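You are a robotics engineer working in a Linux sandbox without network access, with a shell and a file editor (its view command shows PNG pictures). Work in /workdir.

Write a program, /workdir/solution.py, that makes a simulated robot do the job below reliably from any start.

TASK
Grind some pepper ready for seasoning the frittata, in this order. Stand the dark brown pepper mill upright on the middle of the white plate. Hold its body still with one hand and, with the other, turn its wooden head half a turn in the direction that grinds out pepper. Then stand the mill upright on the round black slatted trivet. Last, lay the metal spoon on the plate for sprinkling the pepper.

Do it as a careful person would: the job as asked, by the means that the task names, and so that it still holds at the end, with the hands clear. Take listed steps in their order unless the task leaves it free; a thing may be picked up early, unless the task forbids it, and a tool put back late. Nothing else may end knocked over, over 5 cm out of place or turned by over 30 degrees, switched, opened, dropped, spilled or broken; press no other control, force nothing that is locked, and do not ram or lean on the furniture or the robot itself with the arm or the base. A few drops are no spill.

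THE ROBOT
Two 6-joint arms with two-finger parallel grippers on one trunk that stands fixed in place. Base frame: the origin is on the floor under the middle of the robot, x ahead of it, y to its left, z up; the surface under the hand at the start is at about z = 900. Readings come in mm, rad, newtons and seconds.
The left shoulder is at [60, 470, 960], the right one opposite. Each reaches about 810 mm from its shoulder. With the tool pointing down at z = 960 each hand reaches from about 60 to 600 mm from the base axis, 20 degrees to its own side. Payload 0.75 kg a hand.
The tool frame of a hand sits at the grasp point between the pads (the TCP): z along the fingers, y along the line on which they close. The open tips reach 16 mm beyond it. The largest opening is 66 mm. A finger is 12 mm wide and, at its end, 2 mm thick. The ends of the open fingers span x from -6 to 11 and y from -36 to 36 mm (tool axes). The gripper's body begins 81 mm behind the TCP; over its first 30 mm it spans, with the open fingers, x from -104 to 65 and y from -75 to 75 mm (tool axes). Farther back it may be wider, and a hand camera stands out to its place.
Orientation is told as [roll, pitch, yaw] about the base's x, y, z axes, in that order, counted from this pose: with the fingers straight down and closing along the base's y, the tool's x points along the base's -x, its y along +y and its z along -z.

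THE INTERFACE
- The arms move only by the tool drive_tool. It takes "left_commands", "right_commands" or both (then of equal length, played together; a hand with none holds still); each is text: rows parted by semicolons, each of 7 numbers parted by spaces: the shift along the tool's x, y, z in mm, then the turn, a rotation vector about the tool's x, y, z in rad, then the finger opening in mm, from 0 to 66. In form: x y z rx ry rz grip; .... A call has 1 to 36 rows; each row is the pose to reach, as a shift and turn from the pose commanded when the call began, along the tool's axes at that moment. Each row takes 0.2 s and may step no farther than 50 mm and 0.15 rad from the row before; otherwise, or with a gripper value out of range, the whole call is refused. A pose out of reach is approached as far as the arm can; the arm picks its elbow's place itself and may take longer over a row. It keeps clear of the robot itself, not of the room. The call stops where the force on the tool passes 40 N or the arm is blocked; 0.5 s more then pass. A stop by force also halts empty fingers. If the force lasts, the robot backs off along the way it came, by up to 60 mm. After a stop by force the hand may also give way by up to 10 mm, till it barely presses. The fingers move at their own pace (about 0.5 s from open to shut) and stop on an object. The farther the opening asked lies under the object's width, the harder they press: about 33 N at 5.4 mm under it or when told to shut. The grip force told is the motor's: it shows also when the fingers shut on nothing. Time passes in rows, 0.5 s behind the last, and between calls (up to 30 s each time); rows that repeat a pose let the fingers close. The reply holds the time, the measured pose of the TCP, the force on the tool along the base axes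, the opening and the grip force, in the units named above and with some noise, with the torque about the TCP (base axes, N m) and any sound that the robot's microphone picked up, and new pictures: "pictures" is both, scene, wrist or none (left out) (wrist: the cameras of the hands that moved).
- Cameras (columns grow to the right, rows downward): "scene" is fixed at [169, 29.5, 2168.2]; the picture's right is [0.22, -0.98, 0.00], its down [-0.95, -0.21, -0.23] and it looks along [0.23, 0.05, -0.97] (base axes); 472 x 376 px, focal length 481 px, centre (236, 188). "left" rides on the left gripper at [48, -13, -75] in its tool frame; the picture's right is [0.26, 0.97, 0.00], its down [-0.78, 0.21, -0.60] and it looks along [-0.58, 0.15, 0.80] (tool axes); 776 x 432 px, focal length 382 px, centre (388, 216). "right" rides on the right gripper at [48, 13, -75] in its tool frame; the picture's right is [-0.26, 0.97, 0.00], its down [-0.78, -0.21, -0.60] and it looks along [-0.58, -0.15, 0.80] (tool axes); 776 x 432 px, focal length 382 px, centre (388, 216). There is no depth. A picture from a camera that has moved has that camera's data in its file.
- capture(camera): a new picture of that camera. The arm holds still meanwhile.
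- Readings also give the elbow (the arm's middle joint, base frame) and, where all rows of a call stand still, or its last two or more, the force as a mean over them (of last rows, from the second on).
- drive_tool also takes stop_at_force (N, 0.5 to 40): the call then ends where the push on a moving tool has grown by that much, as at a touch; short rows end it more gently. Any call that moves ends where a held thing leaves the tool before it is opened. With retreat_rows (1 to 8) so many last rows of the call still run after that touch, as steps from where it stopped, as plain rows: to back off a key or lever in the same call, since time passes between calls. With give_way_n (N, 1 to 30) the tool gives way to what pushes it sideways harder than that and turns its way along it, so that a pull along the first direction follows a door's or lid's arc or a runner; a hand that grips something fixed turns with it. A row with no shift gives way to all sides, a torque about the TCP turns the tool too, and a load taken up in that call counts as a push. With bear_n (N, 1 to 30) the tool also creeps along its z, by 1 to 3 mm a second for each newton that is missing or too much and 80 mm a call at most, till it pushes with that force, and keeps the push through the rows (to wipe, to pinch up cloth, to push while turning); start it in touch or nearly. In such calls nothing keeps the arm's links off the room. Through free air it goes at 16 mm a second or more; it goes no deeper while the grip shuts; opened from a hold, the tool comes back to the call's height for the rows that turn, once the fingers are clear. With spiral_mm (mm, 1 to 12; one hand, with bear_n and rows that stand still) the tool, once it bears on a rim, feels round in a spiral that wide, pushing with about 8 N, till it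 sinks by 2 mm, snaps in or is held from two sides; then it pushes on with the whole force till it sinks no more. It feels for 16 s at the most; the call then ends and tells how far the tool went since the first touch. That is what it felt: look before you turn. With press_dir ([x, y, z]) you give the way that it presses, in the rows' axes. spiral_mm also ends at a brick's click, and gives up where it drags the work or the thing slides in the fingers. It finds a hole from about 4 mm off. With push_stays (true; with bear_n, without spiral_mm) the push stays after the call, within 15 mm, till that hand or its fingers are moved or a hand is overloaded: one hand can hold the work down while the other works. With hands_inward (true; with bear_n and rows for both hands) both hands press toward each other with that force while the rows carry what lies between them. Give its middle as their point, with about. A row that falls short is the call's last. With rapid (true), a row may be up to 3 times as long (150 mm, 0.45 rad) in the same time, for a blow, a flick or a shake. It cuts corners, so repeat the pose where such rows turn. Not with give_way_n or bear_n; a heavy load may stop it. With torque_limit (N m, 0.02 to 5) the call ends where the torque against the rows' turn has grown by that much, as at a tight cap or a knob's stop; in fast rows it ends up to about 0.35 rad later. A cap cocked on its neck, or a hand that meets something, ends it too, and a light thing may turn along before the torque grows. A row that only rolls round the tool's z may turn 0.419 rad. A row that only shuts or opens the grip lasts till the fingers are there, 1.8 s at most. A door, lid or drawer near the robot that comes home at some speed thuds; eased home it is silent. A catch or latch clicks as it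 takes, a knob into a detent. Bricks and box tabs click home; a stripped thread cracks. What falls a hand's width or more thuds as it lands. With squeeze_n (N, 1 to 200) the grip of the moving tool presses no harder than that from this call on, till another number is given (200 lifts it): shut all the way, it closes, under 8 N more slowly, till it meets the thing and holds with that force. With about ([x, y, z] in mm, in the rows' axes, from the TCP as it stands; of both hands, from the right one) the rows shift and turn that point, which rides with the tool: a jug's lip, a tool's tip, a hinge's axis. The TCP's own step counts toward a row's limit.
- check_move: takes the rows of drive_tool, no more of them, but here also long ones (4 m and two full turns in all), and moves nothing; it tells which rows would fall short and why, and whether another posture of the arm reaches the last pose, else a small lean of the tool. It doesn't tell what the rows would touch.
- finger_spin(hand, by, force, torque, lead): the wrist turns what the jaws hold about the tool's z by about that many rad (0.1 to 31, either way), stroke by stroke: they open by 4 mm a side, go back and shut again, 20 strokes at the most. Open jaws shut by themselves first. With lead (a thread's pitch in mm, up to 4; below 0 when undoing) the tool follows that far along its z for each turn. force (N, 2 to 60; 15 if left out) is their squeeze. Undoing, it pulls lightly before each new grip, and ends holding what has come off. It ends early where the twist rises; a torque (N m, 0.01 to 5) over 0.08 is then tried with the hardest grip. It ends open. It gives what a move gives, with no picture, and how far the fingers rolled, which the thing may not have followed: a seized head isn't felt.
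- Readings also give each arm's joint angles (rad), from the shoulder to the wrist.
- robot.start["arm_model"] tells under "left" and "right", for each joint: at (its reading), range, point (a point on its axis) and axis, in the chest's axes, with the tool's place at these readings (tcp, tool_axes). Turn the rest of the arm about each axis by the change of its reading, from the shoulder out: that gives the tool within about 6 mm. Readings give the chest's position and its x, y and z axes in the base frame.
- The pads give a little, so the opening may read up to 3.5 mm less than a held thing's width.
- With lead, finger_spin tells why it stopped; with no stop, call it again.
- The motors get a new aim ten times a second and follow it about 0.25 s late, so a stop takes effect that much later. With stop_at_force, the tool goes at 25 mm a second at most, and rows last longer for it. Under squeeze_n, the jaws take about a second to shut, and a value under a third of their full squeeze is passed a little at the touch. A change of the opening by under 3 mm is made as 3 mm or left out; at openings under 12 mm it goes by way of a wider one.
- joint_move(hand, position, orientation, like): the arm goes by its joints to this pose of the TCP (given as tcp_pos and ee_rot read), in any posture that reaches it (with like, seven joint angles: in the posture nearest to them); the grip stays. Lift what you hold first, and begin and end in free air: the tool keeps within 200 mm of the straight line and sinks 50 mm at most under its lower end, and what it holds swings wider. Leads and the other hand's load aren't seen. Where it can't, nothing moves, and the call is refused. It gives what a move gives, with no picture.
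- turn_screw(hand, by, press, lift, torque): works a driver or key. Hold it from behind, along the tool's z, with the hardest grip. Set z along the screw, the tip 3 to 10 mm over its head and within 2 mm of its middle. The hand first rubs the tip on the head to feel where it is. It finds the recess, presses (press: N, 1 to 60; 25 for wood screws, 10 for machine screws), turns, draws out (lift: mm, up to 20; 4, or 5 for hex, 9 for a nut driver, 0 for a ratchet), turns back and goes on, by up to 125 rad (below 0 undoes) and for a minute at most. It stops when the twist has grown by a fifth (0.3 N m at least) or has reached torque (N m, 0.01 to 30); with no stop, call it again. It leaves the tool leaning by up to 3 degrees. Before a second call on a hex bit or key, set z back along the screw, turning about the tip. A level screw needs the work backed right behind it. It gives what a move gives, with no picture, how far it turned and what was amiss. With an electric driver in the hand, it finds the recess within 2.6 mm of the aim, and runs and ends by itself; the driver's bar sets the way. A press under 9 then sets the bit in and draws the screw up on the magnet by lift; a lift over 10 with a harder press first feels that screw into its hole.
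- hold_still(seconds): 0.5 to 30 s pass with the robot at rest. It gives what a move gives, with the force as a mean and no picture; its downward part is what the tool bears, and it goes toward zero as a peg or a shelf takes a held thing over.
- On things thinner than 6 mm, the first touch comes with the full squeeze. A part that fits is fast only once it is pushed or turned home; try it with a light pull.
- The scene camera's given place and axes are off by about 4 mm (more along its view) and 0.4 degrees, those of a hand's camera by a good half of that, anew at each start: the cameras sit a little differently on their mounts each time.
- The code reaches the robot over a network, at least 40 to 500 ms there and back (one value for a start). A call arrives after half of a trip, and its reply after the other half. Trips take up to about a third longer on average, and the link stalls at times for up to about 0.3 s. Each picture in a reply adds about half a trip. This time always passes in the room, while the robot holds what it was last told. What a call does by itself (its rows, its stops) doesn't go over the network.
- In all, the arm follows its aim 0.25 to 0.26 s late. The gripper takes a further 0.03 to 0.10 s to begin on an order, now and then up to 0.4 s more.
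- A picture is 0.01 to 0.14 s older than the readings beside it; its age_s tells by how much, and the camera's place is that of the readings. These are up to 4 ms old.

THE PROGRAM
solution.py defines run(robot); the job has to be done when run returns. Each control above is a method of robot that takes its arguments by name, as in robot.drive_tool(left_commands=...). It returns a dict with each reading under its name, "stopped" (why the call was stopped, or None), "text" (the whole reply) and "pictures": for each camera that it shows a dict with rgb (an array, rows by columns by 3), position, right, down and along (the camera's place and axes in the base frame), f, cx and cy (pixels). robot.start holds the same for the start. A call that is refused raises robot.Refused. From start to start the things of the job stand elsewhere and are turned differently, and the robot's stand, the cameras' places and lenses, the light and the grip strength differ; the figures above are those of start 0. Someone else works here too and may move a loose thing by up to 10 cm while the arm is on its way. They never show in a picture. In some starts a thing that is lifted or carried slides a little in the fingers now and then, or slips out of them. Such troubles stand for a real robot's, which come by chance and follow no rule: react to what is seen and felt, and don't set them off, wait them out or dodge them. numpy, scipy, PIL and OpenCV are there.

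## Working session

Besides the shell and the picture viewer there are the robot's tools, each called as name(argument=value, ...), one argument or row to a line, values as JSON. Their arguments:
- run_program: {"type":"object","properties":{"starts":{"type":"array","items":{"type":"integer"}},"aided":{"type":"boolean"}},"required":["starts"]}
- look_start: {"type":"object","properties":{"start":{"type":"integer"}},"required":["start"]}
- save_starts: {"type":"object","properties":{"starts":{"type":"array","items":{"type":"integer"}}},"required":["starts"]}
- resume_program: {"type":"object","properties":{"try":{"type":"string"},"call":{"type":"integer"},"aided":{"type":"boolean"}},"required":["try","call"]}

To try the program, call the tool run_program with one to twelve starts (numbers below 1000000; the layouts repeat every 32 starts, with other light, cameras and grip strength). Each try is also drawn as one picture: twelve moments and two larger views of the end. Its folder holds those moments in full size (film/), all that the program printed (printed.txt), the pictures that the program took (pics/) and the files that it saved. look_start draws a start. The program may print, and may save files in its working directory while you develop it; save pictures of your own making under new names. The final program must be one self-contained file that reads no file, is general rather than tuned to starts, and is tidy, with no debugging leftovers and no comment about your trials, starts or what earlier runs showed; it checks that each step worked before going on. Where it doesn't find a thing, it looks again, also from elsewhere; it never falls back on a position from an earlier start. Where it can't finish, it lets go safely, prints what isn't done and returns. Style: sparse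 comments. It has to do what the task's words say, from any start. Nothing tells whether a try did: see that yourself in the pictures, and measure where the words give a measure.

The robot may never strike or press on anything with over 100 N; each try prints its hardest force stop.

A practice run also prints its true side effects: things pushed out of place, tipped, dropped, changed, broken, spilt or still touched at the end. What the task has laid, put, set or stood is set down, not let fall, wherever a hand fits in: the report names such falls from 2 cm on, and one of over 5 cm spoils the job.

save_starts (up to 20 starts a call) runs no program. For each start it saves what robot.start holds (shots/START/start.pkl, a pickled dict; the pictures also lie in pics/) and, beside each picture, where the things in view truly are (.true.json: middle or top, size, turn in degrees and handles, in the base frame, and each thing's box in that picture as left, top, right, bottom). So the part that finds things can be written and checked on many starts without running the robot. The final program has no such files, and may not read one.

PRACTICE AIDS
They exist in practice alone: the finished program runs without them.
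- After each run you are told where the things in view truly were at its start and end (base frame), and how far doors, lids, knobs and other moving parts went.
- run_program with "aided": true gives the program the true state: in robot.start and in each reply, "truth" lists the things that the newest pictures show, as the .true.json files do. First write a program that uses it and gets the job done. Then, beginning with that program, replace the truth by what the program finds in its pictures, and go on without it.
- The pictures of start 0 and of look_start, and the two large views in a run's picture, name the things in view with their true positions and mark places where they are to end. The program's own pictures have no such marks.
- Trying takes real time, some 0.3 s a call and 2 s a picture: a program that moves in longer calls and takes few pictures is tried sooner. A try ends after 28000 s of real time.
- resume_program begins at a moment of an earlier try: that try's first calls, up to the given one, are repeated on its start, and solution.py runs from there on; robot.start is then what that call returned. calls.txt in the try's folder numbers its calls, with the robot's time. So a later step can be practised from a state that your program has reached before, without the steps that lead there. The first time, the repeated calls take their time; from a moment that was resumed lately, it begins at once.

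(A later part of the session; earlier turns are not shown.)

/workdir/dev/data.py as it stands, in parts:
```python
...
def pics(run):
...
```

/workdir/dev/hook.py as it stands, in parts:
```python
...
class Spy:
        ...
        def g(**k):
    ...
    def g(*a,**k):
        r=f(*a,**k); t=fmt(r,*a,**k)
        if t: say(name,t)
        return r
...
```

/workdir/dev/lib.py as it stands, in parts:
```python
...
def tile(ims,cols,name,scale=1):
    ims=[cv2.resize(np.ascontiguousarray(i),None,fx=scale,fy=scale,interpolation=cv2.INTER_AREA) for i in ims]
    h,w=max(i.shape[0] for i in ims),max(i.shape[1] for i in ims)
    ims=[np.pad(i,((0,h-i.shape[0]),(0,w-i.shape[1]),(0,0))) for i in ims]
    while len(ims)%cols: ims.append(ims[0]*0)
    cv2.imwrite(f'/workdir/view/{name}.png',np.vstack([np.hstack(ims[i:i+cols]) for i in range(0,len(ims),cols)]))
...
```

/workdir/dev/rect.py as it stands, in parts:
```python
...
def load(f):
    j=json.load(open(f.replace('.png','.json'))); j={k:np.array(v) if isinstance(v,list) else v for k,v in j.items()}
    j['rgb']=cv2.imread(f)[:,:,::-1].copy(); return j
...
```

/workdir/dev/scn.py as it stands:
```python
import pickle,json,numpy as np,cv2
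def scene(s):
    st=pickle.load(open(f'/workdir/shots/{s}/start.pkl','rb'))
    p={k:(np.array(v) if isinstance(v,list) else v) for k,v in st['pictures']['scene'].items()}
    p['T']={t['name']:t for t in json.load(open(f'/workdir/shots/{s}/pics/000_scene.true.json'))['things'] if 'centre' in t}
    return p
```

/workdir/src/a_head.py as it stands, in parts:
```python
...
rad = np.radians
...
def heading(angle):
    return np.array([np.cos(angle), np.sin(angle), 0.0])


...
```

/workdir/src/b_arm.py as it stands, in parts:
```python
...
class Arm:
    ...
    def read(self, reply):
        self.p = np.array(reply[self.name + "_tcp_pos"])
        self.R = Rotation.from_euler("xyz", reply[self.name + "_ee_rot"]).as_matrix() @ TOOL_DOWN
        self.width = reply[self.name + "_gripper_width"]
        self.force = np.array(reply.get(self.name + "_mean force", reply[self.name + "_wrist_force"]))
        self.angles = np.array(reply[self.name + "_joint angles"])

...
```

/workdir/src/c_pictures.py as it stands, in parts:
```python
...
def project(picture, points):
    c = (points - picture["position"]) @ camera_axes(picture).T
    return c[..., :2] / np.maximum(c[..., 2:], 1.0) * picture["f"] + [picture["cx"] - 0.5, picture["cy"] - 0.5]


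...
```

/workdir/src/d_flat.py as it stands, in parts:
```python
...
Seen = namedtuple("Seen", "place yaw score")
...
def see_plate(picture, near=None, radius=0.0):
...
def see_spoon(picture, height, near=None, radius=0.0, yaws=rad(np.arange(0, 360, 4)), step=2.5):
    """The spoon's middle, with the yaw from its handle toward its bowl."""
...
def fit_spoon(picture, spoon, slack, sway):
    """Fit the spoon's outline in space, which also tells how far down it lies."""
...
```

```bash
cd /workdir && for s in 0 1 2 4 5 6 7 9; do echo "== $s"; grep -v "TRUE \(pepper\|dinner\|trivet\)\|see_plate\|see_spoon\|^ \|Traceback\|^$\|run_path" runs/013_start$s/trace.txt | cut -c1-170 | sed -n '1p;8,40p'; done
```

```text
== 0
[0] variant 2 8
[9] fit_spoon 0.78 [ 347.8 -274.5  905.6] d [-0.9  1.7  1. ] 65.9
[17] lower right True [ 351.1 -274.9  916.5] F [-6. -3. -4.] z [932.8, 932.8, 929.8, 926.5, 923.2, 919.9, 916.4, 916.3, 916.2, 916.5]
[17] touch above planned 3.0742600960284108
[18] move right [ 351.1 -274.9  919.5] err [ 0.2 -0.2  1.1] [-0.1 -0.2  0.1] lean 10 st 0.59 w 32.1 F [ 1.  1. -8.]
[19] fit_spoon 0.70 [ 347.5 -273.5  905.4] d [-1.2  2.6  0.9] 66.0
[20] grip right (0,) w 6.4 [ 351.5 -273.8  921.8]
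[21] grip right (0,) w 6.4 [ 351.7 -273.8  922.2]
[22]    TRUE spoon [350.0, -274.0, 910.0] tilt 17 yaw 69.0
[22] fit_spoon 0.35 [ 350.5 -277.3  904.1] d [ 1.8 -1.2 -0.4] 69.4
[23] move right [ 351.7 -273.8  972.2] err [-0.8 -0.2 -1.5] [0.1 0.1 0.2] lean 11 st 0.63 w 6.4 F [ -1.  -0. -10.]
[24]    TRUE spoon [348.0, -274.0, 959.0] tilt 18 yaw 69.0
[24] fit_spoon 0.31 [ 350.2 -277.1  952.7] d [0.5 0.4 0.1] 69.5
[25] move right [353.2  33.7 972.2] err [ 0.4 -0.6 -2. ] [-0.3  0.2  0.1] lean 10 st 0.97 w 6.4 F [-13. -23.  -7.]
[26]    TRUE spoon [350.0, 32.0, 956.0] tilt 19 yaw 64.0
[28] move right [353.2  33.7 947.2] err [ 0.4  0.1 -0.7] [-0.2 -0.1  0.2] lean 10 st 0.95 w 6.4 F [18. 30.  4.]
[38] lower right True [354.6  34.2 924.4] F [ -9. -16.  -7.] z [943.4, 937.6, 935.4, 935.1, 930.0, 928.1, 925.7, 924.2, 924.2, 924.4]
[39]    TRUE spoon [351.0, 32.0, 921.0] tilt 19 yaw 65.0
[40] grip right (30,) w 30.5 [354.9  34.6 925.2]
[41] move right [346.6  20.9 988.8] err [ 1.1  0.8 -0. ] [-0. -0. -0.] lean 11 st 0.95 w 30.5 F [-1. -3. -9.]
[43] move right [ 300.4 -470.1 1158. ] err [-0.3  0.4 -0.4] [-0.2 -0.1 -0.1] lean 0 st 0.77 w 65.9 F [ -9.   1. -12.]
== 1
[0] variant 2 14
[9] fit_spoon 0.66 [ 418.6 -222.1  912.7] d [-0.1 -1.5 -2.9] -91.6
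[19] lower right True [ 416.5 -225.4  920. ] F [-4. -0. -3.] z [939.6, 936.8, 932.4, 928.8, 925.3, 921.8, 919.8, 919.8, 919.9, 920.0]
[19] touch above planned -4.159183252921821
[20] move right [ 416.5 -225.4  923. ] err [ 0.4 -0.4 -0.8] [-0.1  0.1  0.1] lean 20 st 0.70 w 32.1 F [-2. -0. -9.]
[21] fit_spoon 0.60 [ 419.1 -220.2  912. ] d [ 0.5  0.3 -3.6] -91.8
[22] grip right (0,) w 6.0 [ 417.7 -225.6  925.8]
[23] grip right (0,) w 6.0 [ 418.  -225.6  926.3]
[24]    TRUE spoon [418.0, -221.0, 910.0] tilt 4 yaw -91.0
[24] fit_spoon 0.59 [ 419.  -219.8  913.5] d [ 0.3  0.8 -2.1] -91.0
[25] move right [ 418.  -225.6  976.3] err [-0.4 -0.4 -2.5] [ 0.1 -0.1  0.1] lean 20 st 0.73 w 6.0 F [ -1.  -1. -10.]
[26]    TRUE spoon [418.0, -222.0, 958.0] tilt 4 yaw -91.0
[26] fit_spoon 0.52 [ 419.  -219.4  959.5] d [ 0.4  0.7 -1.4] -91.6
[27] move right [348.6  97.6 976.3] err [ 0.3 -0.4 -2.6] [-0.4  0.3 -0. ] lean 20 st 1.00 w 6.2 F [-10. -21.  -5.]
[28]    TRUE spoon [350.0, 102.0, 957.0] tilt 4 yaw -116.0
[30] STOPPED drive_tool stopped in row 5 (right hand): the force on the tool passed its limit at 40 N (the readings are from after the stop); the commanded pose is now th
[31] FAILED the right arm stopped: stopped in row 5 (right hand): the force on the tool passed its limit at 40 N (the readings are from after the stop); the commanded pos
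== 2
[0] variant 2 5
[9] fit_spoon 0.80 [ 307.8 -202.5  908.7] d [-2.6 -0.4 -2.4] -126.8
[17] lower right True [ 306.9 -205.3  920.7] F [-3. -4. -3.] z [937.7, 937.7, 934.3, 930.5, 926.5, 924.0, 920.6, 920.5, 920.4, 920.7]
[17] touch above planned 1.9294594002551548
[18] move right [ 306.9 -205.3  923.7] err [ 0.5  0.4 -0.2] [-0.3  0.1  0.1] lean 37 st 0.45 w 31.9 F [  1.   1. -10.]
[19] fit_spoon 0.77 [ 309.3 -201.6  909. ] d [-1.   0.4 -2.1] -126.8
[20] grip right (0,) w 7.3 [ 307.7 -203.3  925.8]
[21] grip right (0,) w 7.3 [ 307.9 -203.3  926.1]
[22]    TRUE spoon [306.0, -208.0, 910.0] tilt 2 yaw -127.0
[22] fit_spoon 0.59 [ 310.  -203.9  907. ] d [-0.4 -1.8 -4.1] -129.1
[23] move right [ 307.9 -203.3  976.1] err [ 0.2  0.5 -0.5] [-0.1 -0.  -0.1] lean 37 st 0.50 w 7.3 F [  2.   1. -12.]
[24]    TRUE spoon [308.0, -205.0, 951.0] tilt 33 yaw -126.0
[24] fit_spoon 0.49 [ 310.5 -200.6  952.1] d [ 0.3  2.8 -4.4] -132.7
[25] move right [335.4 163.3 976.1] err [ 1.8 -0.7 -3.7] [-0.3  0.1 -0.1] lean 36 st 0.99 w 7.3 F [-13. -31.  -6.]
[26]    TRUE spoon [338.0, 158.0, 947.0] tilt 17 yaw -111.0
[28] STOPPED drive_tool stopped in row 3 (right hand): the force on the tool passed its limit at 40 N (the readings are from after the stop); the commanded pose is now th
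[29] FAILED the right arm stopped: stopped in row 3 (right hand): the force on the tool passed its limit at 40 N (the readings are from after the stop); the commanded pos
== 4
[0] variant -15 8
[9] fit_spoon 0.83 [ 329.1 -148.9  914.6] d [ 1.1 -1.1 -1.4] -148.4
[19] lower right True [ 338.6 -140.1  921.6] F [-5. -8. -4.] z [938.0, 935.5, 931.9, 927.6, 925.7, 921.3, 921.1, 920.9, 920.9, 921.6]
[19] touch above planned -2.0915597517117703
[20] move right [ 338.6 -140.1  924.6] err [1.5 2.2 0.5] [ 0.1  0.  -0.1] lean 37 st 0.56 w 32.0 F [  1.  -0. -10.]
[21] fit_spoon 0.72 [ 328.6 -146.7  913.6] d [ 0.6  1.1 -2.4] -148.2
[22] grip right (0,) w 2.2 [ 340.4 -137.6  927.9]
[23] grip right (0,) w 2.2 [ 340.4 -137.3  928.4]
[24]    TRUE spoon [326.0, -163.0, 916.0] tilt 88 yaw -141.0
[24] fit_spoon 0.38 [ 325.  -142.6  914.5] d [-3.   5.2 -1.5] -149.2
[25] move right [ 340.4 -137.3  978.4] err [-0.5  0.8  1.2] [ 0.1 -0.1 -0.4] lean 37 st 0.60 w 2.2 F [  2.   0. -10.]
[26]    TRUE spoon [324.0, -161.0, 967.0] tilt 88 yaw -141.0
[26] fit_spoon 0.36 [ 324.9 -141.8  965.5] d [ 0.4 -0.  -0.2] -149.8
[27] move right [381.6 173.5 978.4] err [ -8.  -21.9  -9.1] [-0.   0.1 -0.6] lean 36 st 1.04 w 2.2 F [ -6. -13.  -0.]
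[28]    TRUE spoon [369.0, 121.0, 960.0] tilt 88 yaw -107.0
[30] move right [381.6 173.5 953.4] err [ -5.5 -13.5 -10.5] [ 0.  -0.  -0.1] lean 36 st 1.03 w 2.2 F [ -8. -16.  -0.]
[39] lower right True [376.8 160.7 923.4] F [ 6. 14.  4.] z [942.9, 947.5, 933.8, 933.8, 929.0, 929.0, 923.3, 923.8, 923.1, 923.4]
[40]    TRUE spoon [374.0, 129.0, 927.0] tilt 85 yaw -106.0
[41] grip right (30,) w 30.0 [374.4 162.4 924.1]
[42] move right [351.3 116.5 987. ] err [ 3.2 -2.6 -2.1] [-0.4  0.1 -0.2] lean 37 st 0.93 w 30.2 F [12. 26.  1.]
[43]    TRUE spoon [373.0, 130.0, 922.0] tilt 18 yaw -96.0
[44] move right [ 300.3 -470.4 1158.2] err [ 1.2 -0.4  2.4] [-0.1 -0.6  0. ] lean 0 st 0.77 w 66.0 F [ -9.   1. -12.]
== 5
[0] variant 12 8
[9] fit_spoon 0.71 [ 401.3 -268.4  910.2] d [-5.8 -2.1 -2.6] 134.3
[19] lower right True [ 397.4 -256.4  918.3] F [-5. -3. -3.] z [937.5, 934.1, 931.1, 927.3, 922.9, 919.9, 918.2, 918.2, 918.2, 918.3]
[19] touch above planned -3.3628649785380276
[20] move right [ 397.4 -256.4  921.3] err [0.2 0.2 0.6] [ 0.2 -0.2 -0.1] lean 10 st 0.70 w 32.0 F [-0. -1. -9.]
[21] fit_spoon 0.63 [ 402.  -268.1  908.8] d [-5.1 -1.7 -4. ] 134.4
[22] grip right (0,) w 5.6 [ 398.6 -255.   924.7]
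[23] grip right (0,) w 5.6 [ 398.6 -254.9  925.1]
[24]    TRUE spoon [403.0, -261.0, 910.0] tilt 17 yaw 132.0
[24] fit_spoon 0.41 [ 403.8 -262.9  908. ] d [-3.3  3.5 -4.8] 133.5
[25] move right [ 398.6 -254.9  975.1] err [ 0.7 -0.7  0. ] [0.1 0.1 0. ] lean 10 st 0.73 w 5.6 F [ -1.  -1. -10.]
[26]    TRUE spoon [403.0, -262.0, 960.0] tilt 17 yaw 132.0
[26] fit_spoon 0.42 [ 404.3 -263.5  955.7] d [-0.2  0.1 -2.3] 133.4
[27] move right [368.7  17.7 975.1] err [-0.2 -1.2 -2. ] [-0.4  0.1 -0.1] lean 10 st 0.96 w 5.6 F [-16. -26.  -9.]
[28]    TRUE spoon [374.0, 29.0, 961.0] tilt 19 yaw -123.0
[30] move right [368.7  17.7 950.1] err [-0.2 -0.8 -0.1] [-0.3  0.1 -0.1] lean 10 st 0.95 w 5.6 F [18. 29.  4.]
[37] STOPPED drive_tool stopped in row 3 (right hand): the held thing left the tool; the commanded pose is now the measured one
[38] lower right True [368.5  17.1 922.1] F [ 2.  3. -0.] z [973.1, 950.0, 947.1, 938.6, 937.9, 934.9, 934.6, 931.9, 922.1, 922.1]
[39]    TRUE spoon [377.0, 29.0, 926.0] tilt 90 yaw -118.0
[40] grip right (30,) w 30.0 [368.1  17.5 922.3]
[41] move right [360.6   5.6 985.6] err [0.6 0.1 1.4] [ 0.2 -0.2 -0. ] lean 10 st 0.95 w 30.0 F [ -2.  -3. -10.]
[42]    TRUE spoon [386.0, 33.0, 921.0] tilt 7 yaw -121.0
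[43] move right [ 300.5 -470.5 1157.9] err [-0.7  1.   2.3] [-0.2 -0.2  0.2] lean 0 st 0.77 w 66.0 F [ -0.   1. -10.]
== 6
[0] variant 2 200
[9] fit_spoon 0.84 [ 368.2 -143.8  909.7] d [ 3.9  0.4 -0.2] -131.9
[18] lower right True [ 361.4 -147.3  917.1] F [ 0.  2. -1.] z [937.5, 934.3, 929.9, 926.2, 922.4, 918.4, 917.1, 917.1, 916.9, 917.1]
[18] touch above planned -0.7690316747091401
[19] move right [ 361.4 -147.3  920.1] err [ 0.   0.3 -0.8] [-0.1  0.1 -0.1] lean 33 st 0.59 w 32.0 F [ 1.  1. -8.]
[20] fit_spoon 0.71 [ 368.3 -142.8  909.3] d [ 4.   1.3 -0.6] -132.0
[21] grip right (0,) w 6.0 [ 361.7 -147.4  920.2]
[22] grip right (0,) w 6.0 [ 361.9 -146.9  921.1]
[23]    TRUE spoon [366.0, -143.0, 910.0] tilt 8 yaw -135.0
[23] fit_spoon 0.49 [ 367.7 -141.1  910.5] d [3.4 3.1 0.6] -132.0
[24] move right [ 361.9 -146.9  971.1] err [-0.6  0.5 -0.8] [-0.2  0.3  0.3] lean 33 st 0.62 w 6.0 F [ -1.  -0. -10.]
[25]    TRUE spoon [366.0, -142.0, 960.0] tilt 8 yaw -134.0
[25] fit_spoon 0.42 [ 368.8 -141.3  959.2] d [ 1.7 -0.7 -0.5] -132.0
[26] move right [372.7 133.6 971.1] err [-0.5  0.7 -3.9] [-0.3  0.4  0.1] lean 32 st 0.99 w 6.0 F [-13. -27.  -6.]
[27]    TRUE spoon [375.0, 140.0, 958.0] tilt 7 yaw -119.0
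[29] STOPPED drive_tool stopped in row 5 (right hand): the force on the tool passed its limit at 40 N (the readings are from after the stop); the commanded pose is now th
[30] FAILED the right arm stopped: stopped in row 5 (right hand): the force on the tool passed its limit at 40 N (the readings are from after the stop); the commanded pos
== 7
[0] variant -15 14
[9] fit_spoon 0.69 [ 416.5 -224.3  902.4] d [ 3.3 -2.1 -0.8] -36.8
[16] lower right True [ 397.2 -212.8  916.7] F [3. 2. 1.] z [960.3, 931.3, 931.3, 927.3, 923.5, 919.8, 916.7, 916.6, 916.5, 916.7]
[16] touch above planned 5.070819930479274
[17] move right [ 397.2 -212.8  919.7] err [-1.2 -0.5  1.1] [ 0.2 -0.  -0.2] lean 23 st 0.71 w 31.8 F [ 7.  7. -6.]
[18] fit_spoon 0.62 [ 416.9 -224.7  902.7] d [ 3.7 -2.5 -0.5] -36.9
[19] grip right (0,) w 7.4 [ 394.9 -213.2  922. ]
[20] grip right (0,) w 7.4 [ 394.9 -213.1  922.4]
[21]    TRUE spoon [413.0, -220.0, 910.0] tilt 17 yaw -34.0
[21] fit_spoon 0.32 [ 409.8 -227.5  902.1] d [-3.4 -5.3 -1.1] -36.4
[22] move right [ 394.9 -213.1  972.4] err [-1.2 -1.6 -2.5] [-0.1  0.2 -0.2] lean 23 st 0.75 w 7.4 F [  0.  -1. -10.]
[23]    TRUE spoon [411.0, -222.0, 957.0] tilt 17 yaw -34.0
[23] fit_spoon 0.27 [ 409.5 -229.7  949.4] d [ 0.9 -0.6 -0.2] -36.1
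[24] move right [364.8  67.6 972.4] err [-2.8 -0.5 -4.2] [-0.6  0.2 -0.3] lean 23 st 0.95 w 7.8 F [-14. -24.  -7.]
[25]    TRUE spoon [370.0, 86.0, 951.0] tilt 17 yaw 62.0
[27] move right [364.8  67.6 947.4] err [-0.4 -0.9 -2.3] [-0.6  0.2 -0.2] lean 23 st 0.94 w 7.8 F [2. 5. 6.]
[32] lower right True [367.3  70.5 945.5] F [-12. -22.  -6.] z [969.9, 968.2, 968.2, 968.2, 945.1, 939.3, 939.2, 939.1, 938.7, 945.5]
[33]    TRUE spoon [374.0, 90.0, 928.0] tilt 19 yaw 63.0
[34] grip right (30,) w 29.6 [367.7  70.4 945.8]
[35] move right [ 350.2   40.7 1010.8] err [-0.2 -0.8 -2.3] [-0.1  0.1  0. ] lean 24 st 0.92 w 29.6 F [13. 23.  4.]
[36]    TRUE spoon [374.0, 89.0, 921.0] tilt 16 yaw 63.0
[37] move right [ 300.4 -469.8 1158.1] err [-2.1  0.7  1. ] [ 0.   0.  -0.2] lean 0 st 0.77 w 65.5 F [ -7.   1. -11.]
== 9
[0] variant 12 14
[9] fit_spoon 0.64 [ 422.1 -197.2  908. ] d [ 5.5  3.6 -0.4] 145.3
[17] lower right True [ 402.  -191.6  918.1] F [-6. -6. -2.] z [934.4, 934.4, 930.4, 926.6, 923.0, 919.8, 918.1, 918.1, 918.1, 918.1]
[17] touch above planned 2.0670515298795635
[18] move right [ 402.  -191.6  921.1] err [-0.1  0.3  0. ] [ 0.2 -0.   0. ] lean 36 st 0.73 w 31.9 F [-0. -1. -9.]
[19] fit_spoon 0.64 [ 422.5 -197.8  908.1] d [ 5.9  3.  -0.3] 145.3
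[20] grip right (0,) w 5.2 [ 402.1 -191.5  923.2]
[21] grip right (0,) w 5.2 [ 402.2 -191.3  923.6]
[22]    TRUE spoon [414.0, -187.0, 910.0] tilt 16 yaw 146.0
[22] fit_spoon 0.37 [ 419.9 -197.5  910.7] d [3.3 3.3 2.3] 142.2
[23] STOPPED drive_tool stopped in row 6 (right hand): the held thing left the tool; the commanded pose is now the measured one
[24] FAILED the right arm stopped: stopped in row 6 (right hand): the held thing left the tool; the commanded pose is now the measured one
```

```bash
cd /workdir && cat dev/data.py && cat > /tmp/v.py <<'EOF'
exec(open('/workdir/dev/lib.py').read())
ims=[]
for r in ['013_start9','013_start4','013_start5','013_start1']:
    P=[p for p in pics(r) if p['cam']=='right']
    for p in P[3:6]+([P[4]] if len(P)<6 else []): ims.append(p['rgb'][::-1,::-1,::-1][60:,170:600])
tile(ims,3,'a',1)
EOF
python3 /tmp/v.py
```

```text
import pickle,cv2,numpy as np
def pics(run):
    d=pickle.load(open(f'/workdir/runs/{run}/log.pkl','rb')); out=[]
    for i,l in enumerate(d['log']):
        for c,p in l['pictures'].items():
            p=dict(p); p['rgb']=cv2.imdecode(p.pop('jpg'),1); p['cam']=c; p['tag']=l['tag']; p['state']=l['state']; p['i']=i; p['run']=run
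            p['T']={t['name']:t for t in l['truth'] if 'centre' in t}
            if 'pepper mill' in p['T']: p['foot']=np.array(p['T']['pepper mill']['centre'])-[0,0,63]
            out.append(p)
    return out
```

View /workdir/view/a.png

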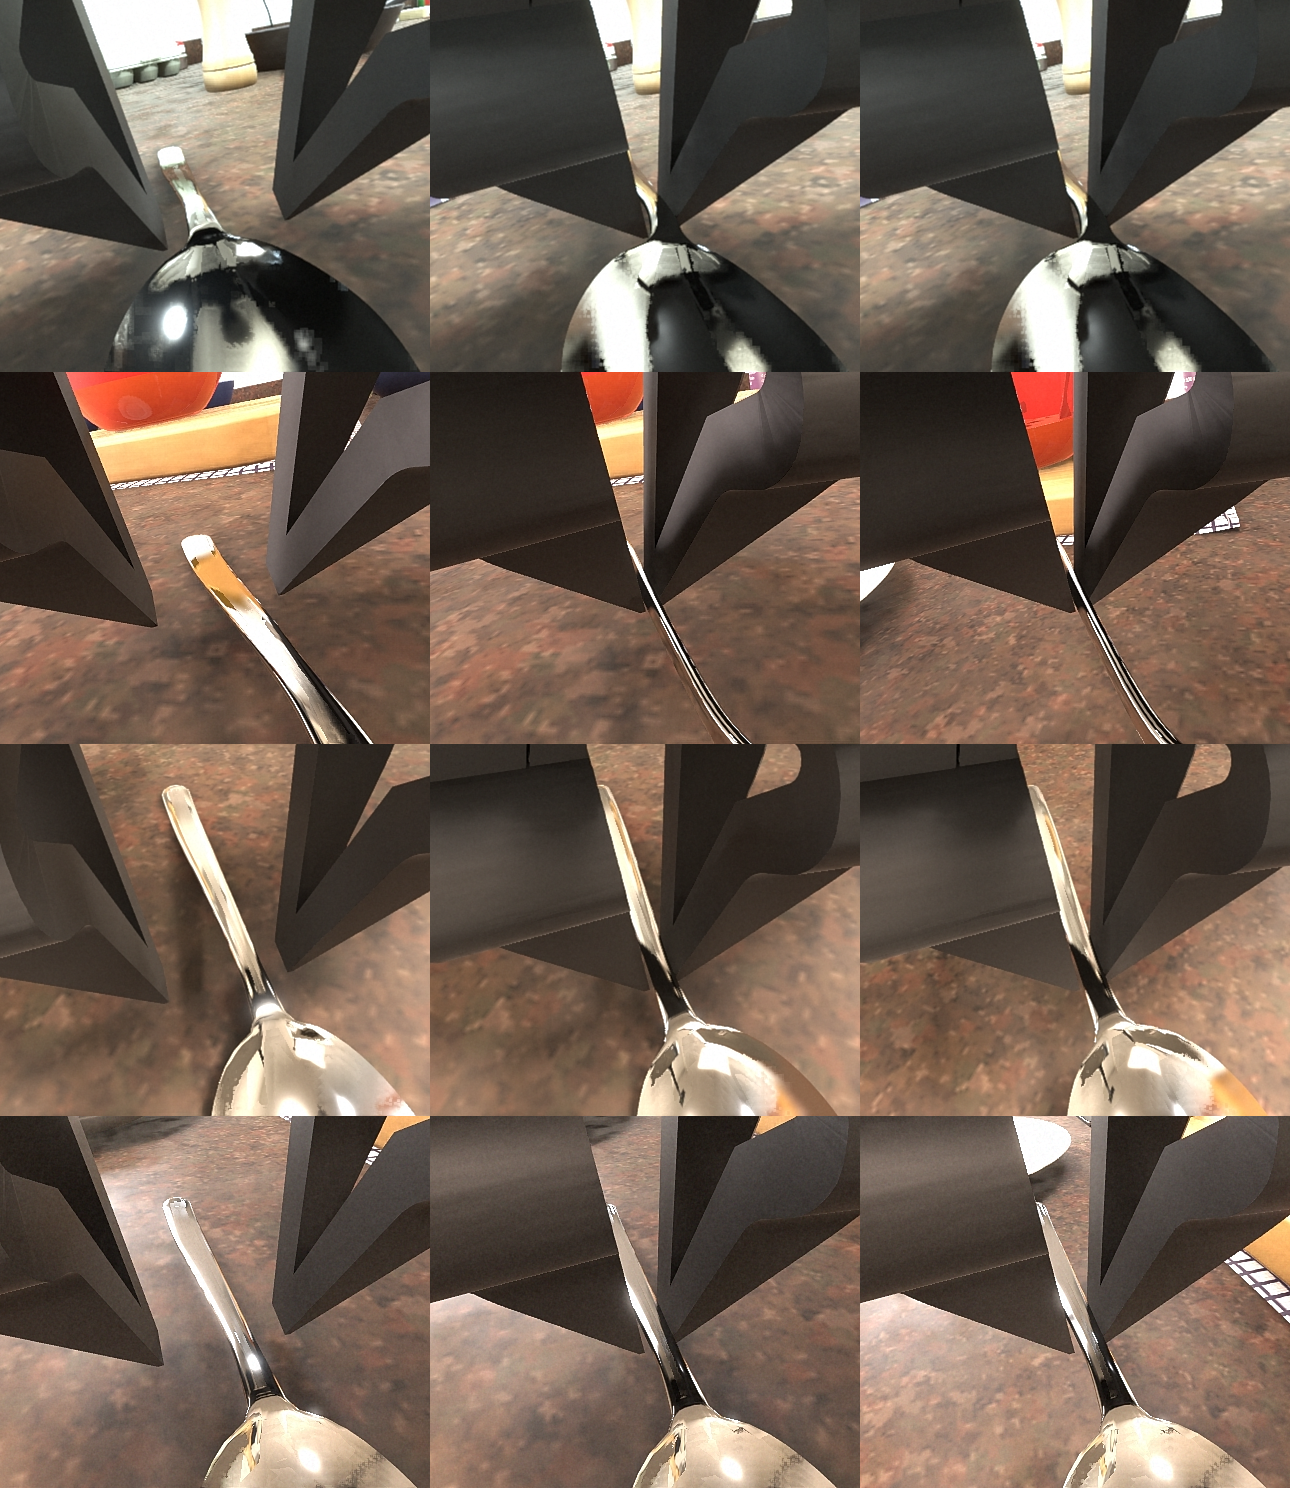

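```bash
cd /workdir
cat > /tmp/v.py <<'EOF'
import pickle,numpy as np,sys
np.set_printoptions(precision=2,suppress=True,linewidth=200)
for r,a,b in [('013_start7',23,35),('013_start0',24,40),('013_start1',25,31)]:
    d=pickle.load(open(f'/workdir/runs/{r}/log.pkl','rb'))['log']
    print(r)
    for i in range(a,min(b,len(d))):
        l=d[i]; s=l['state']
        c=l['k'].get('right_commands','').split(';')[-1]
        print(i,l['call'],s['right_tcp_pos'],np.degrees(s['right_joint angles'])[[0,1,3,4,5]],s['right_wrist_force'],s.get('right_mean force'),np.array(c.split()[:6],float) if c else '')
EOF
python3 /tmp/v.py
```

```text
013_start7
23 drive_tool [362.0, 67.1, 968.2] [60.79 40.51 48.87 -0.52 68.18] [-14.2, -25.2, -6.8] [-13.71, -24.48, -6.66] [189.69 206.25 -57.09  -0.64   0.03  -1.57]
24 capture [362.0, 67.1, 968.2] [60.79 40.51 48.87 -0.52 68.18] [-14.2, -25.2, -6.8] [-13.71, -24.48, -6.66] 
25 capture [362.0, 67.1, 968.2] [60.79 40.51 48.87 -0.52 68.18] [-14.2, -25.2, -6.8] [-13.71, -24.48, -6.66] 
26 drive_tool [364.4, 66.7, 945.1] [60.62 40.91 52.48 -0.4  64.23] [2.5, 5.3, 6.2] [1.74, 4.61, 5.88] [13.27 -4.97 26.52  0.    0.01  0.01]
27 drive_tool [365.7, 66.2, 939.3] [60.39 41.08 53.29 -0.4  63.31] [-12.3, -20.2, -1.5] [-0.87, 0.08, 5.38] [ 2.81 -0.88  5.71  0.    0.01  0.  ]
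28 drive_tool [365.8, 66.6, 939.2] [60.39 41.02 53.57 -0.4  62.8 ] [13.6, 23.6, 3.2] [14.01, 22.7, 3.47] [ -9.92   3.32 -22.92  -0.    -0.05  -0.  ]
29 drive_tool [366.0, 67.6, 939.1] [60.5  41.02 53.69 -0.52 62.4 ] [0.5, -0.7, 12.0] [0.78, 0.46, 10.3] [13.99  0.07 28.74  0.    0.05 -0.  ]
30 drive_tool [366.6, 69.1, 938.7] [60.5  41.02 53.92 -0.57 61.71] [8.2, 11.0, 17.1] [7.66, 11.13, 16.67] [ 1.36  0.62  3.22 -0.   -0.   -0.  ]
31 drive_tool [367.3, 70.5, 945.5] [60.5  41.02 52.71 -0.52 62.51] [-12.4, -22.2, -5.8] None [-14.46  -2.72 -22.07   0.    -0.05   0.  ]
32 capture [367.3, 70.5, 945.5] [60.5  41.02 52.71 -0.52 62.51] [-12.4, -22.2, -5.8] None 
33 drive_tool [367.7, 70.4, 945.8] [60.5  41.02 52.6  -0.57 62.62] [6.6, 10.4, 3.9] [3.68, 5.99, 2.42] [0. 0. 0. 0. 0. 0.]
34 drive_tool [350.0, 39.9, 1008.5] [60.62 31.23 57.7  -0.57 67.49] [13.5, 23.0, 3.5] [13.48, 22.62, 3.52] [  1.76   0.82 -87.27   0.    -0.01  -0.  ]
013_start0
24 drive_tool [353.6, 33.1, 970.2] [59.82 44.   39.59 -0.11 86.8 ] [-6.5, -11.8, -2.3] [-13.23, -23.46, -7.16] [-273.04  129.01   64.21   -0.01    0.03    0.11]
25 capture [353.6, 33.1, 970.2] [59.82 44.   39.59 -0.11 86.8 ] [-6.5, -11.8, -2.3] [-13.23, -23.46, -7.16] 
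26 capture [353.6, 33.1, 970.2] [59.82 44.   39.59 -0.11 86.8 ] [-6.5, -11.8, -2.3] [-13.23, -23.46, -7.16] 
27 drive_tool [353.6, 33.8, 946.5] [59.82 43.2  45.89 -0.17 81.07] [18.2, 29.9, 4.6] [18.42, 29.84, 4.25] [ 1.43  0.5   4.25 -0.   -0.04 -0.  ]
28 drive_tool [353.3, 33.6, 943.4] [59.87 43.09 46.58 -0.17 80.5 ] [17.5, 29.4, 3.8] [18.17, 29.6, 4.16] [ 0.45 -0.48  3.06  0.   -0.   -0.  ]
29 drive_tool [352.8, 33.7, 937.6] [59.87 43.09 47.73 -0.17 79.41] [-1.1, -2.0, 4.3] [3.51, 4.74, 4.56] [ 6.87 -0.09 29.07  0.    0.05  0.  ]
30 drive_tool [354.4, 34.9, 935.4] [59.82 43.32 47.73 -0.17 78.9 ] [-2.7, -2.3, 3.7] [-1.69, -2.58, 2.74] [-2.22 -4.37  0.18  0.   -0.01  0.01]
31 drive_tool [354.6, 34.7, 935.1] [59.82 42.97 48.3  -0.29 78.32] [16.6, 28.7, 5.1] [15.71, 27.53, 4.97] [ -1.98   0.12 -18.52  -0.    -0.03  -0.  ]
32 drive_tool [354.0, 33.7, 930.0] [59.82 42.97 49.39 -0.17 77.41] [-11.3, -17.1, 0.1] [-3.82, -6.13, 2.43] [ 7.17  0.4  28.41  0.    0.04 -0.  ]
33 drive_tool [354.0, 33.9, 928.1] [59.87 42.97 49.79 -0.4  77.01] [-5.2, -10.2, 1.7] [-0.39, 0.13, 5.18] [-0.01  0.46  0.51 -0.    0.   -0.  ]
34 drive_tool [354.1, 34.6, 925.7] [59.87 42.97 50.19 -0.4  76.32] [-1.0, -0.7, 6.6] [1.73, 3.84, 8.05] [ 1.29  0.02  6.37 -0.   -0.    0.  ]
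35 drive_tool [354.6, 34.6, 924.2] [59.82 42.91 50.59 -0.17 75.8 ] [5.5, 8.7, 13.7] [6.79, 12.66, 15.92] [ 0.63 -0.94  3.44  0.    0.    0.  ]
36 drive_tool [354.7, 34.6, 924.2] [59.82 42.8  50.88 -0.17 75.52] [8.2, 14.9, 18.8] [8.3, 15.13, 19.12] [ 0.64  0.24  3.44 -0.   -0.   -0.  ]
37 drive_tool [354.6, 34.2, 924.4] [59.82 42.8  50.88 -0.17 75.57] [-9.4, -15.8, -7.1] None [ -7.3    1.54 -24.26   0.    -0.04  -0.  ]
38 capture [354.6, 34.2, 924.4] [59.82 42.8  50.88 -0.17 75.57] [-9.4, -15.8, -7.1] None 
39 drive_tool [354.9, 34.6, 925.2] [59.82 42.8  50.82 -0.17 75.57] [-6.3, -8.4, -4.6] [-6.4, -10.77, -5.33] [0. 0. 0. 0. 0. 0.]
013_start1
25 capture [417.6, -226.0, 973.8] [26.3   9.11 97.52 19.71 64.23] [1.6, -1.3, -9.7] [-0.81, -0.54, -9.85] 
26 drive_tool [348.9, 97.2, 973.7] [62.91 55.81 18.11  0.17 86.57] [-8.4, -19.6, -4.3] [-10.11, -20.54, -5.12] [-294.75   79.81  125.01    0.11    0.03    0.42]
27 capture [348.9, 97.2, 973.7] [62.91 55.81 18.11  0.17 86.57] [-8.4, -19.6, -4.3] [-10.11, -20.54, -5.12] 
28 capture [348.9, 97.2, 973.7] [62.91 55.81 18.11  0.17 86.57] [-8.4, -19.6, -4.3] [-10.11, -20.54, -5.12] 
29 drive_tool [348.1, 97.2, 952.7] [63.03 51.8  30.08  0.29 78.61] [-15.1, -29.4, -7.1] [18.18, 34.58, 4.43] [ 1.79  0.67  2.04 -0.   -0.03 -0.  ]
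30 joint_move [348.1, 97.3, 950.5] [63.03 51.8  30.48  0.29 78.32] [12.5, 24.4, 6.1] None 
```

```bash
cd /workdir && cat > /tmp/v.py <<'EOF'
exec(open('/workdir/dev/lib.py').read())
ims=[]
for r in ['013_start0','013_start4','013_start5','013_start7','011_start3','011_start9']:
    P=[p for p in pics(r) if p['cam']=='scene']
    for p in (P[-1],P[-2] if r[2]=='1' else P[0]):
        pl=see_plate(p); s=see_spoon(p,918,pl.place,130); g=see_spoon(p,908)
        T=p['T'].get('spoon',{}).get('centre')
        print(r,'plate %.2f'%pl.score,'near %.2f'%s.score,s.place-pl.place,round(np.degrees(s.yaw)),'global %.2f'%g.score,g.place,T)
        c=project(p,pl.place).astype(int)
        ims.append(cv2.resize(np.pad(p['rgb'],((90,90),(90,90),(0,0)))[c[1]+20:c[1]+160,c[0]+20:c[0]+160,::-1],None,fx=2,fy=2,interpolation=cv2.INTER_CUBIC))
tile(ims,4,'a',1)
# false scores of the wrist fit
rs=np.random.default_rng(0)
for r in ['013_start0','013_start4','013_start5','013_start7','013_start9','013_start2']:
    P=[p for p in pics(r) if p['cam']=='right'][:3]
    out=[]
    for p in P:
        T=p['T']['spoon']; c=np.array(T['centre'])+[0,0,1]; y=rad(T['yaw'])
        s=see_spoon(p,910,c,45,y+rad(np.arange(-12,13,2)),1.5); f=fit_spoon(p,s,8,rad(2.5))
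        fa=[fit_spoon(p,Seen(f.place+d*heading(y+np.pi/2),y,0),8,rad(2.5)).score for d in (-70,-45,45,70)]
        out.append('%.2f/%.2f false '%(s.score,f.score)+' '.join('%.2f'%x for x in fa))
    print(r,' | '.join(out))
EOF
python3 /tmp/v.py
```

```text
013_start0 plate 0.85 near 0.86 [ -4.1 -11.1  -6. ] 64 global 0.31 [ 564.1 -496.1  908. ] [351.0, 32.0, 921.0]
013_start0 plate 0.85 near 0.33 [ 86.2 103.2  -6. ] 328 global 0.73 [ 344.9 -285.   908. ] [346.0, -273.0, 909.0]
013_start4 plate 0.82 near 0.71 [-13.  -11.9  -6. ] 264 global 0.32 [ 678.4 -409.4  908. ] [373.0, 130.0, 922.0]
013_start4 plate 0.82 near 0.33 [-90.5 -26.1  -6. ] 256 global 0.83 [ 320.8 -163.1  908. ] [326.0, -164.0, 909.0]
013_start5 plate 0.80 near 0.79 [15.3 -1.1 -6. ] 240 global 0.21 [ 237.5 -321.   908. ] [386.0, 33.0, 921.0]
013_start5 plate 0.80 near 0.35 [ 69.1 114.2  -6. ] 332 global 0.79 [ 393.3 -256.4  908. ] [399.0, -264.0, 909.0]
013_start7 plate 0.82 near 0.74 [ -8.2 -10.1  -6. ] 64 global 0.14 [297.5 647.4 908. ] [374.0, 89.0, 921.0]
013_start7 plate 0.82 near 0.38 [-75.8 110.6  -6. ] 208 global 0.77 [ 419.9 -224.8  908. ] [416.0, -216.0, 909.0]
011_start3 plate 0.82 near 0.77 [  2.2 -32.8  -6. ] 28 global 0.27 [ 331.8 -582.3  908. ] [357.0, -246.0, 921.0]
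011_start3 plate 0.59 near 0.40 [-130.5   55.8   -6. ] 272 global 0.77 [ 358.  -445.4  908. ] [362.0, -430.0, 909.0]
011_start9 plate 0.93 near 0.37 [ 88.8 -99.4  -6. ] 40 global 0.78 [ 411.6 -180.4  908. ] [417.0, -182.0, 909.0]
011_start9 plate 0.93 near 0.36 [  88.5 -101.1   -6. ] 40 global 0.79 [ 411.7 -180.4  908. ] [417.0, -182.0, 909.0]
013_start0 0.75/0.83 false 0.22 0.16 0.20 0.18 | 0.51/0.78 false 0.11 0.12 0.16 0.09 | 0.38/0.80 false 0.10 0.12 0.19 0.03
013_start4 0.74/0.80 false 0.16 0.18 0.16 0.18 | 0.61/0.75 false 0.10 0.14 0.16 0.20 | 0.31/0.87 false 0.18 0.18 0.16 0.22
013_start5 0.75/0.75 false 0.15 0.11 0.18 0.11 | 0.75/0.74 false 0.12 0.09 0.11 0.18 | 0.40/0.74 false 0.06 0.12 0.05 0.03
013_start7 0.72/0.80 false 0.13 0.18 0.23 0.30 | 0.53/0.82 false 0.13 0.15 0.24 0.26 | 0.20/0.73 false 0.15 0.17 0.19 0.16
013_start9 0.68/0.79 false 0.16 0.12 0.09 0.09 | 0.58/0.70 false 0.13 0.16 0.11 0.12 | 0.24/0.68 false 0.38 0.07 0.09 0.09
013_start2 0.74/0.84 false 0.23 0.23 0.13 0.16 | 0.59/0.80 false 0.17 0.14 0.14 0.20 | 0.29/0.63 false 0.12 0.07 0.10 0.16
```

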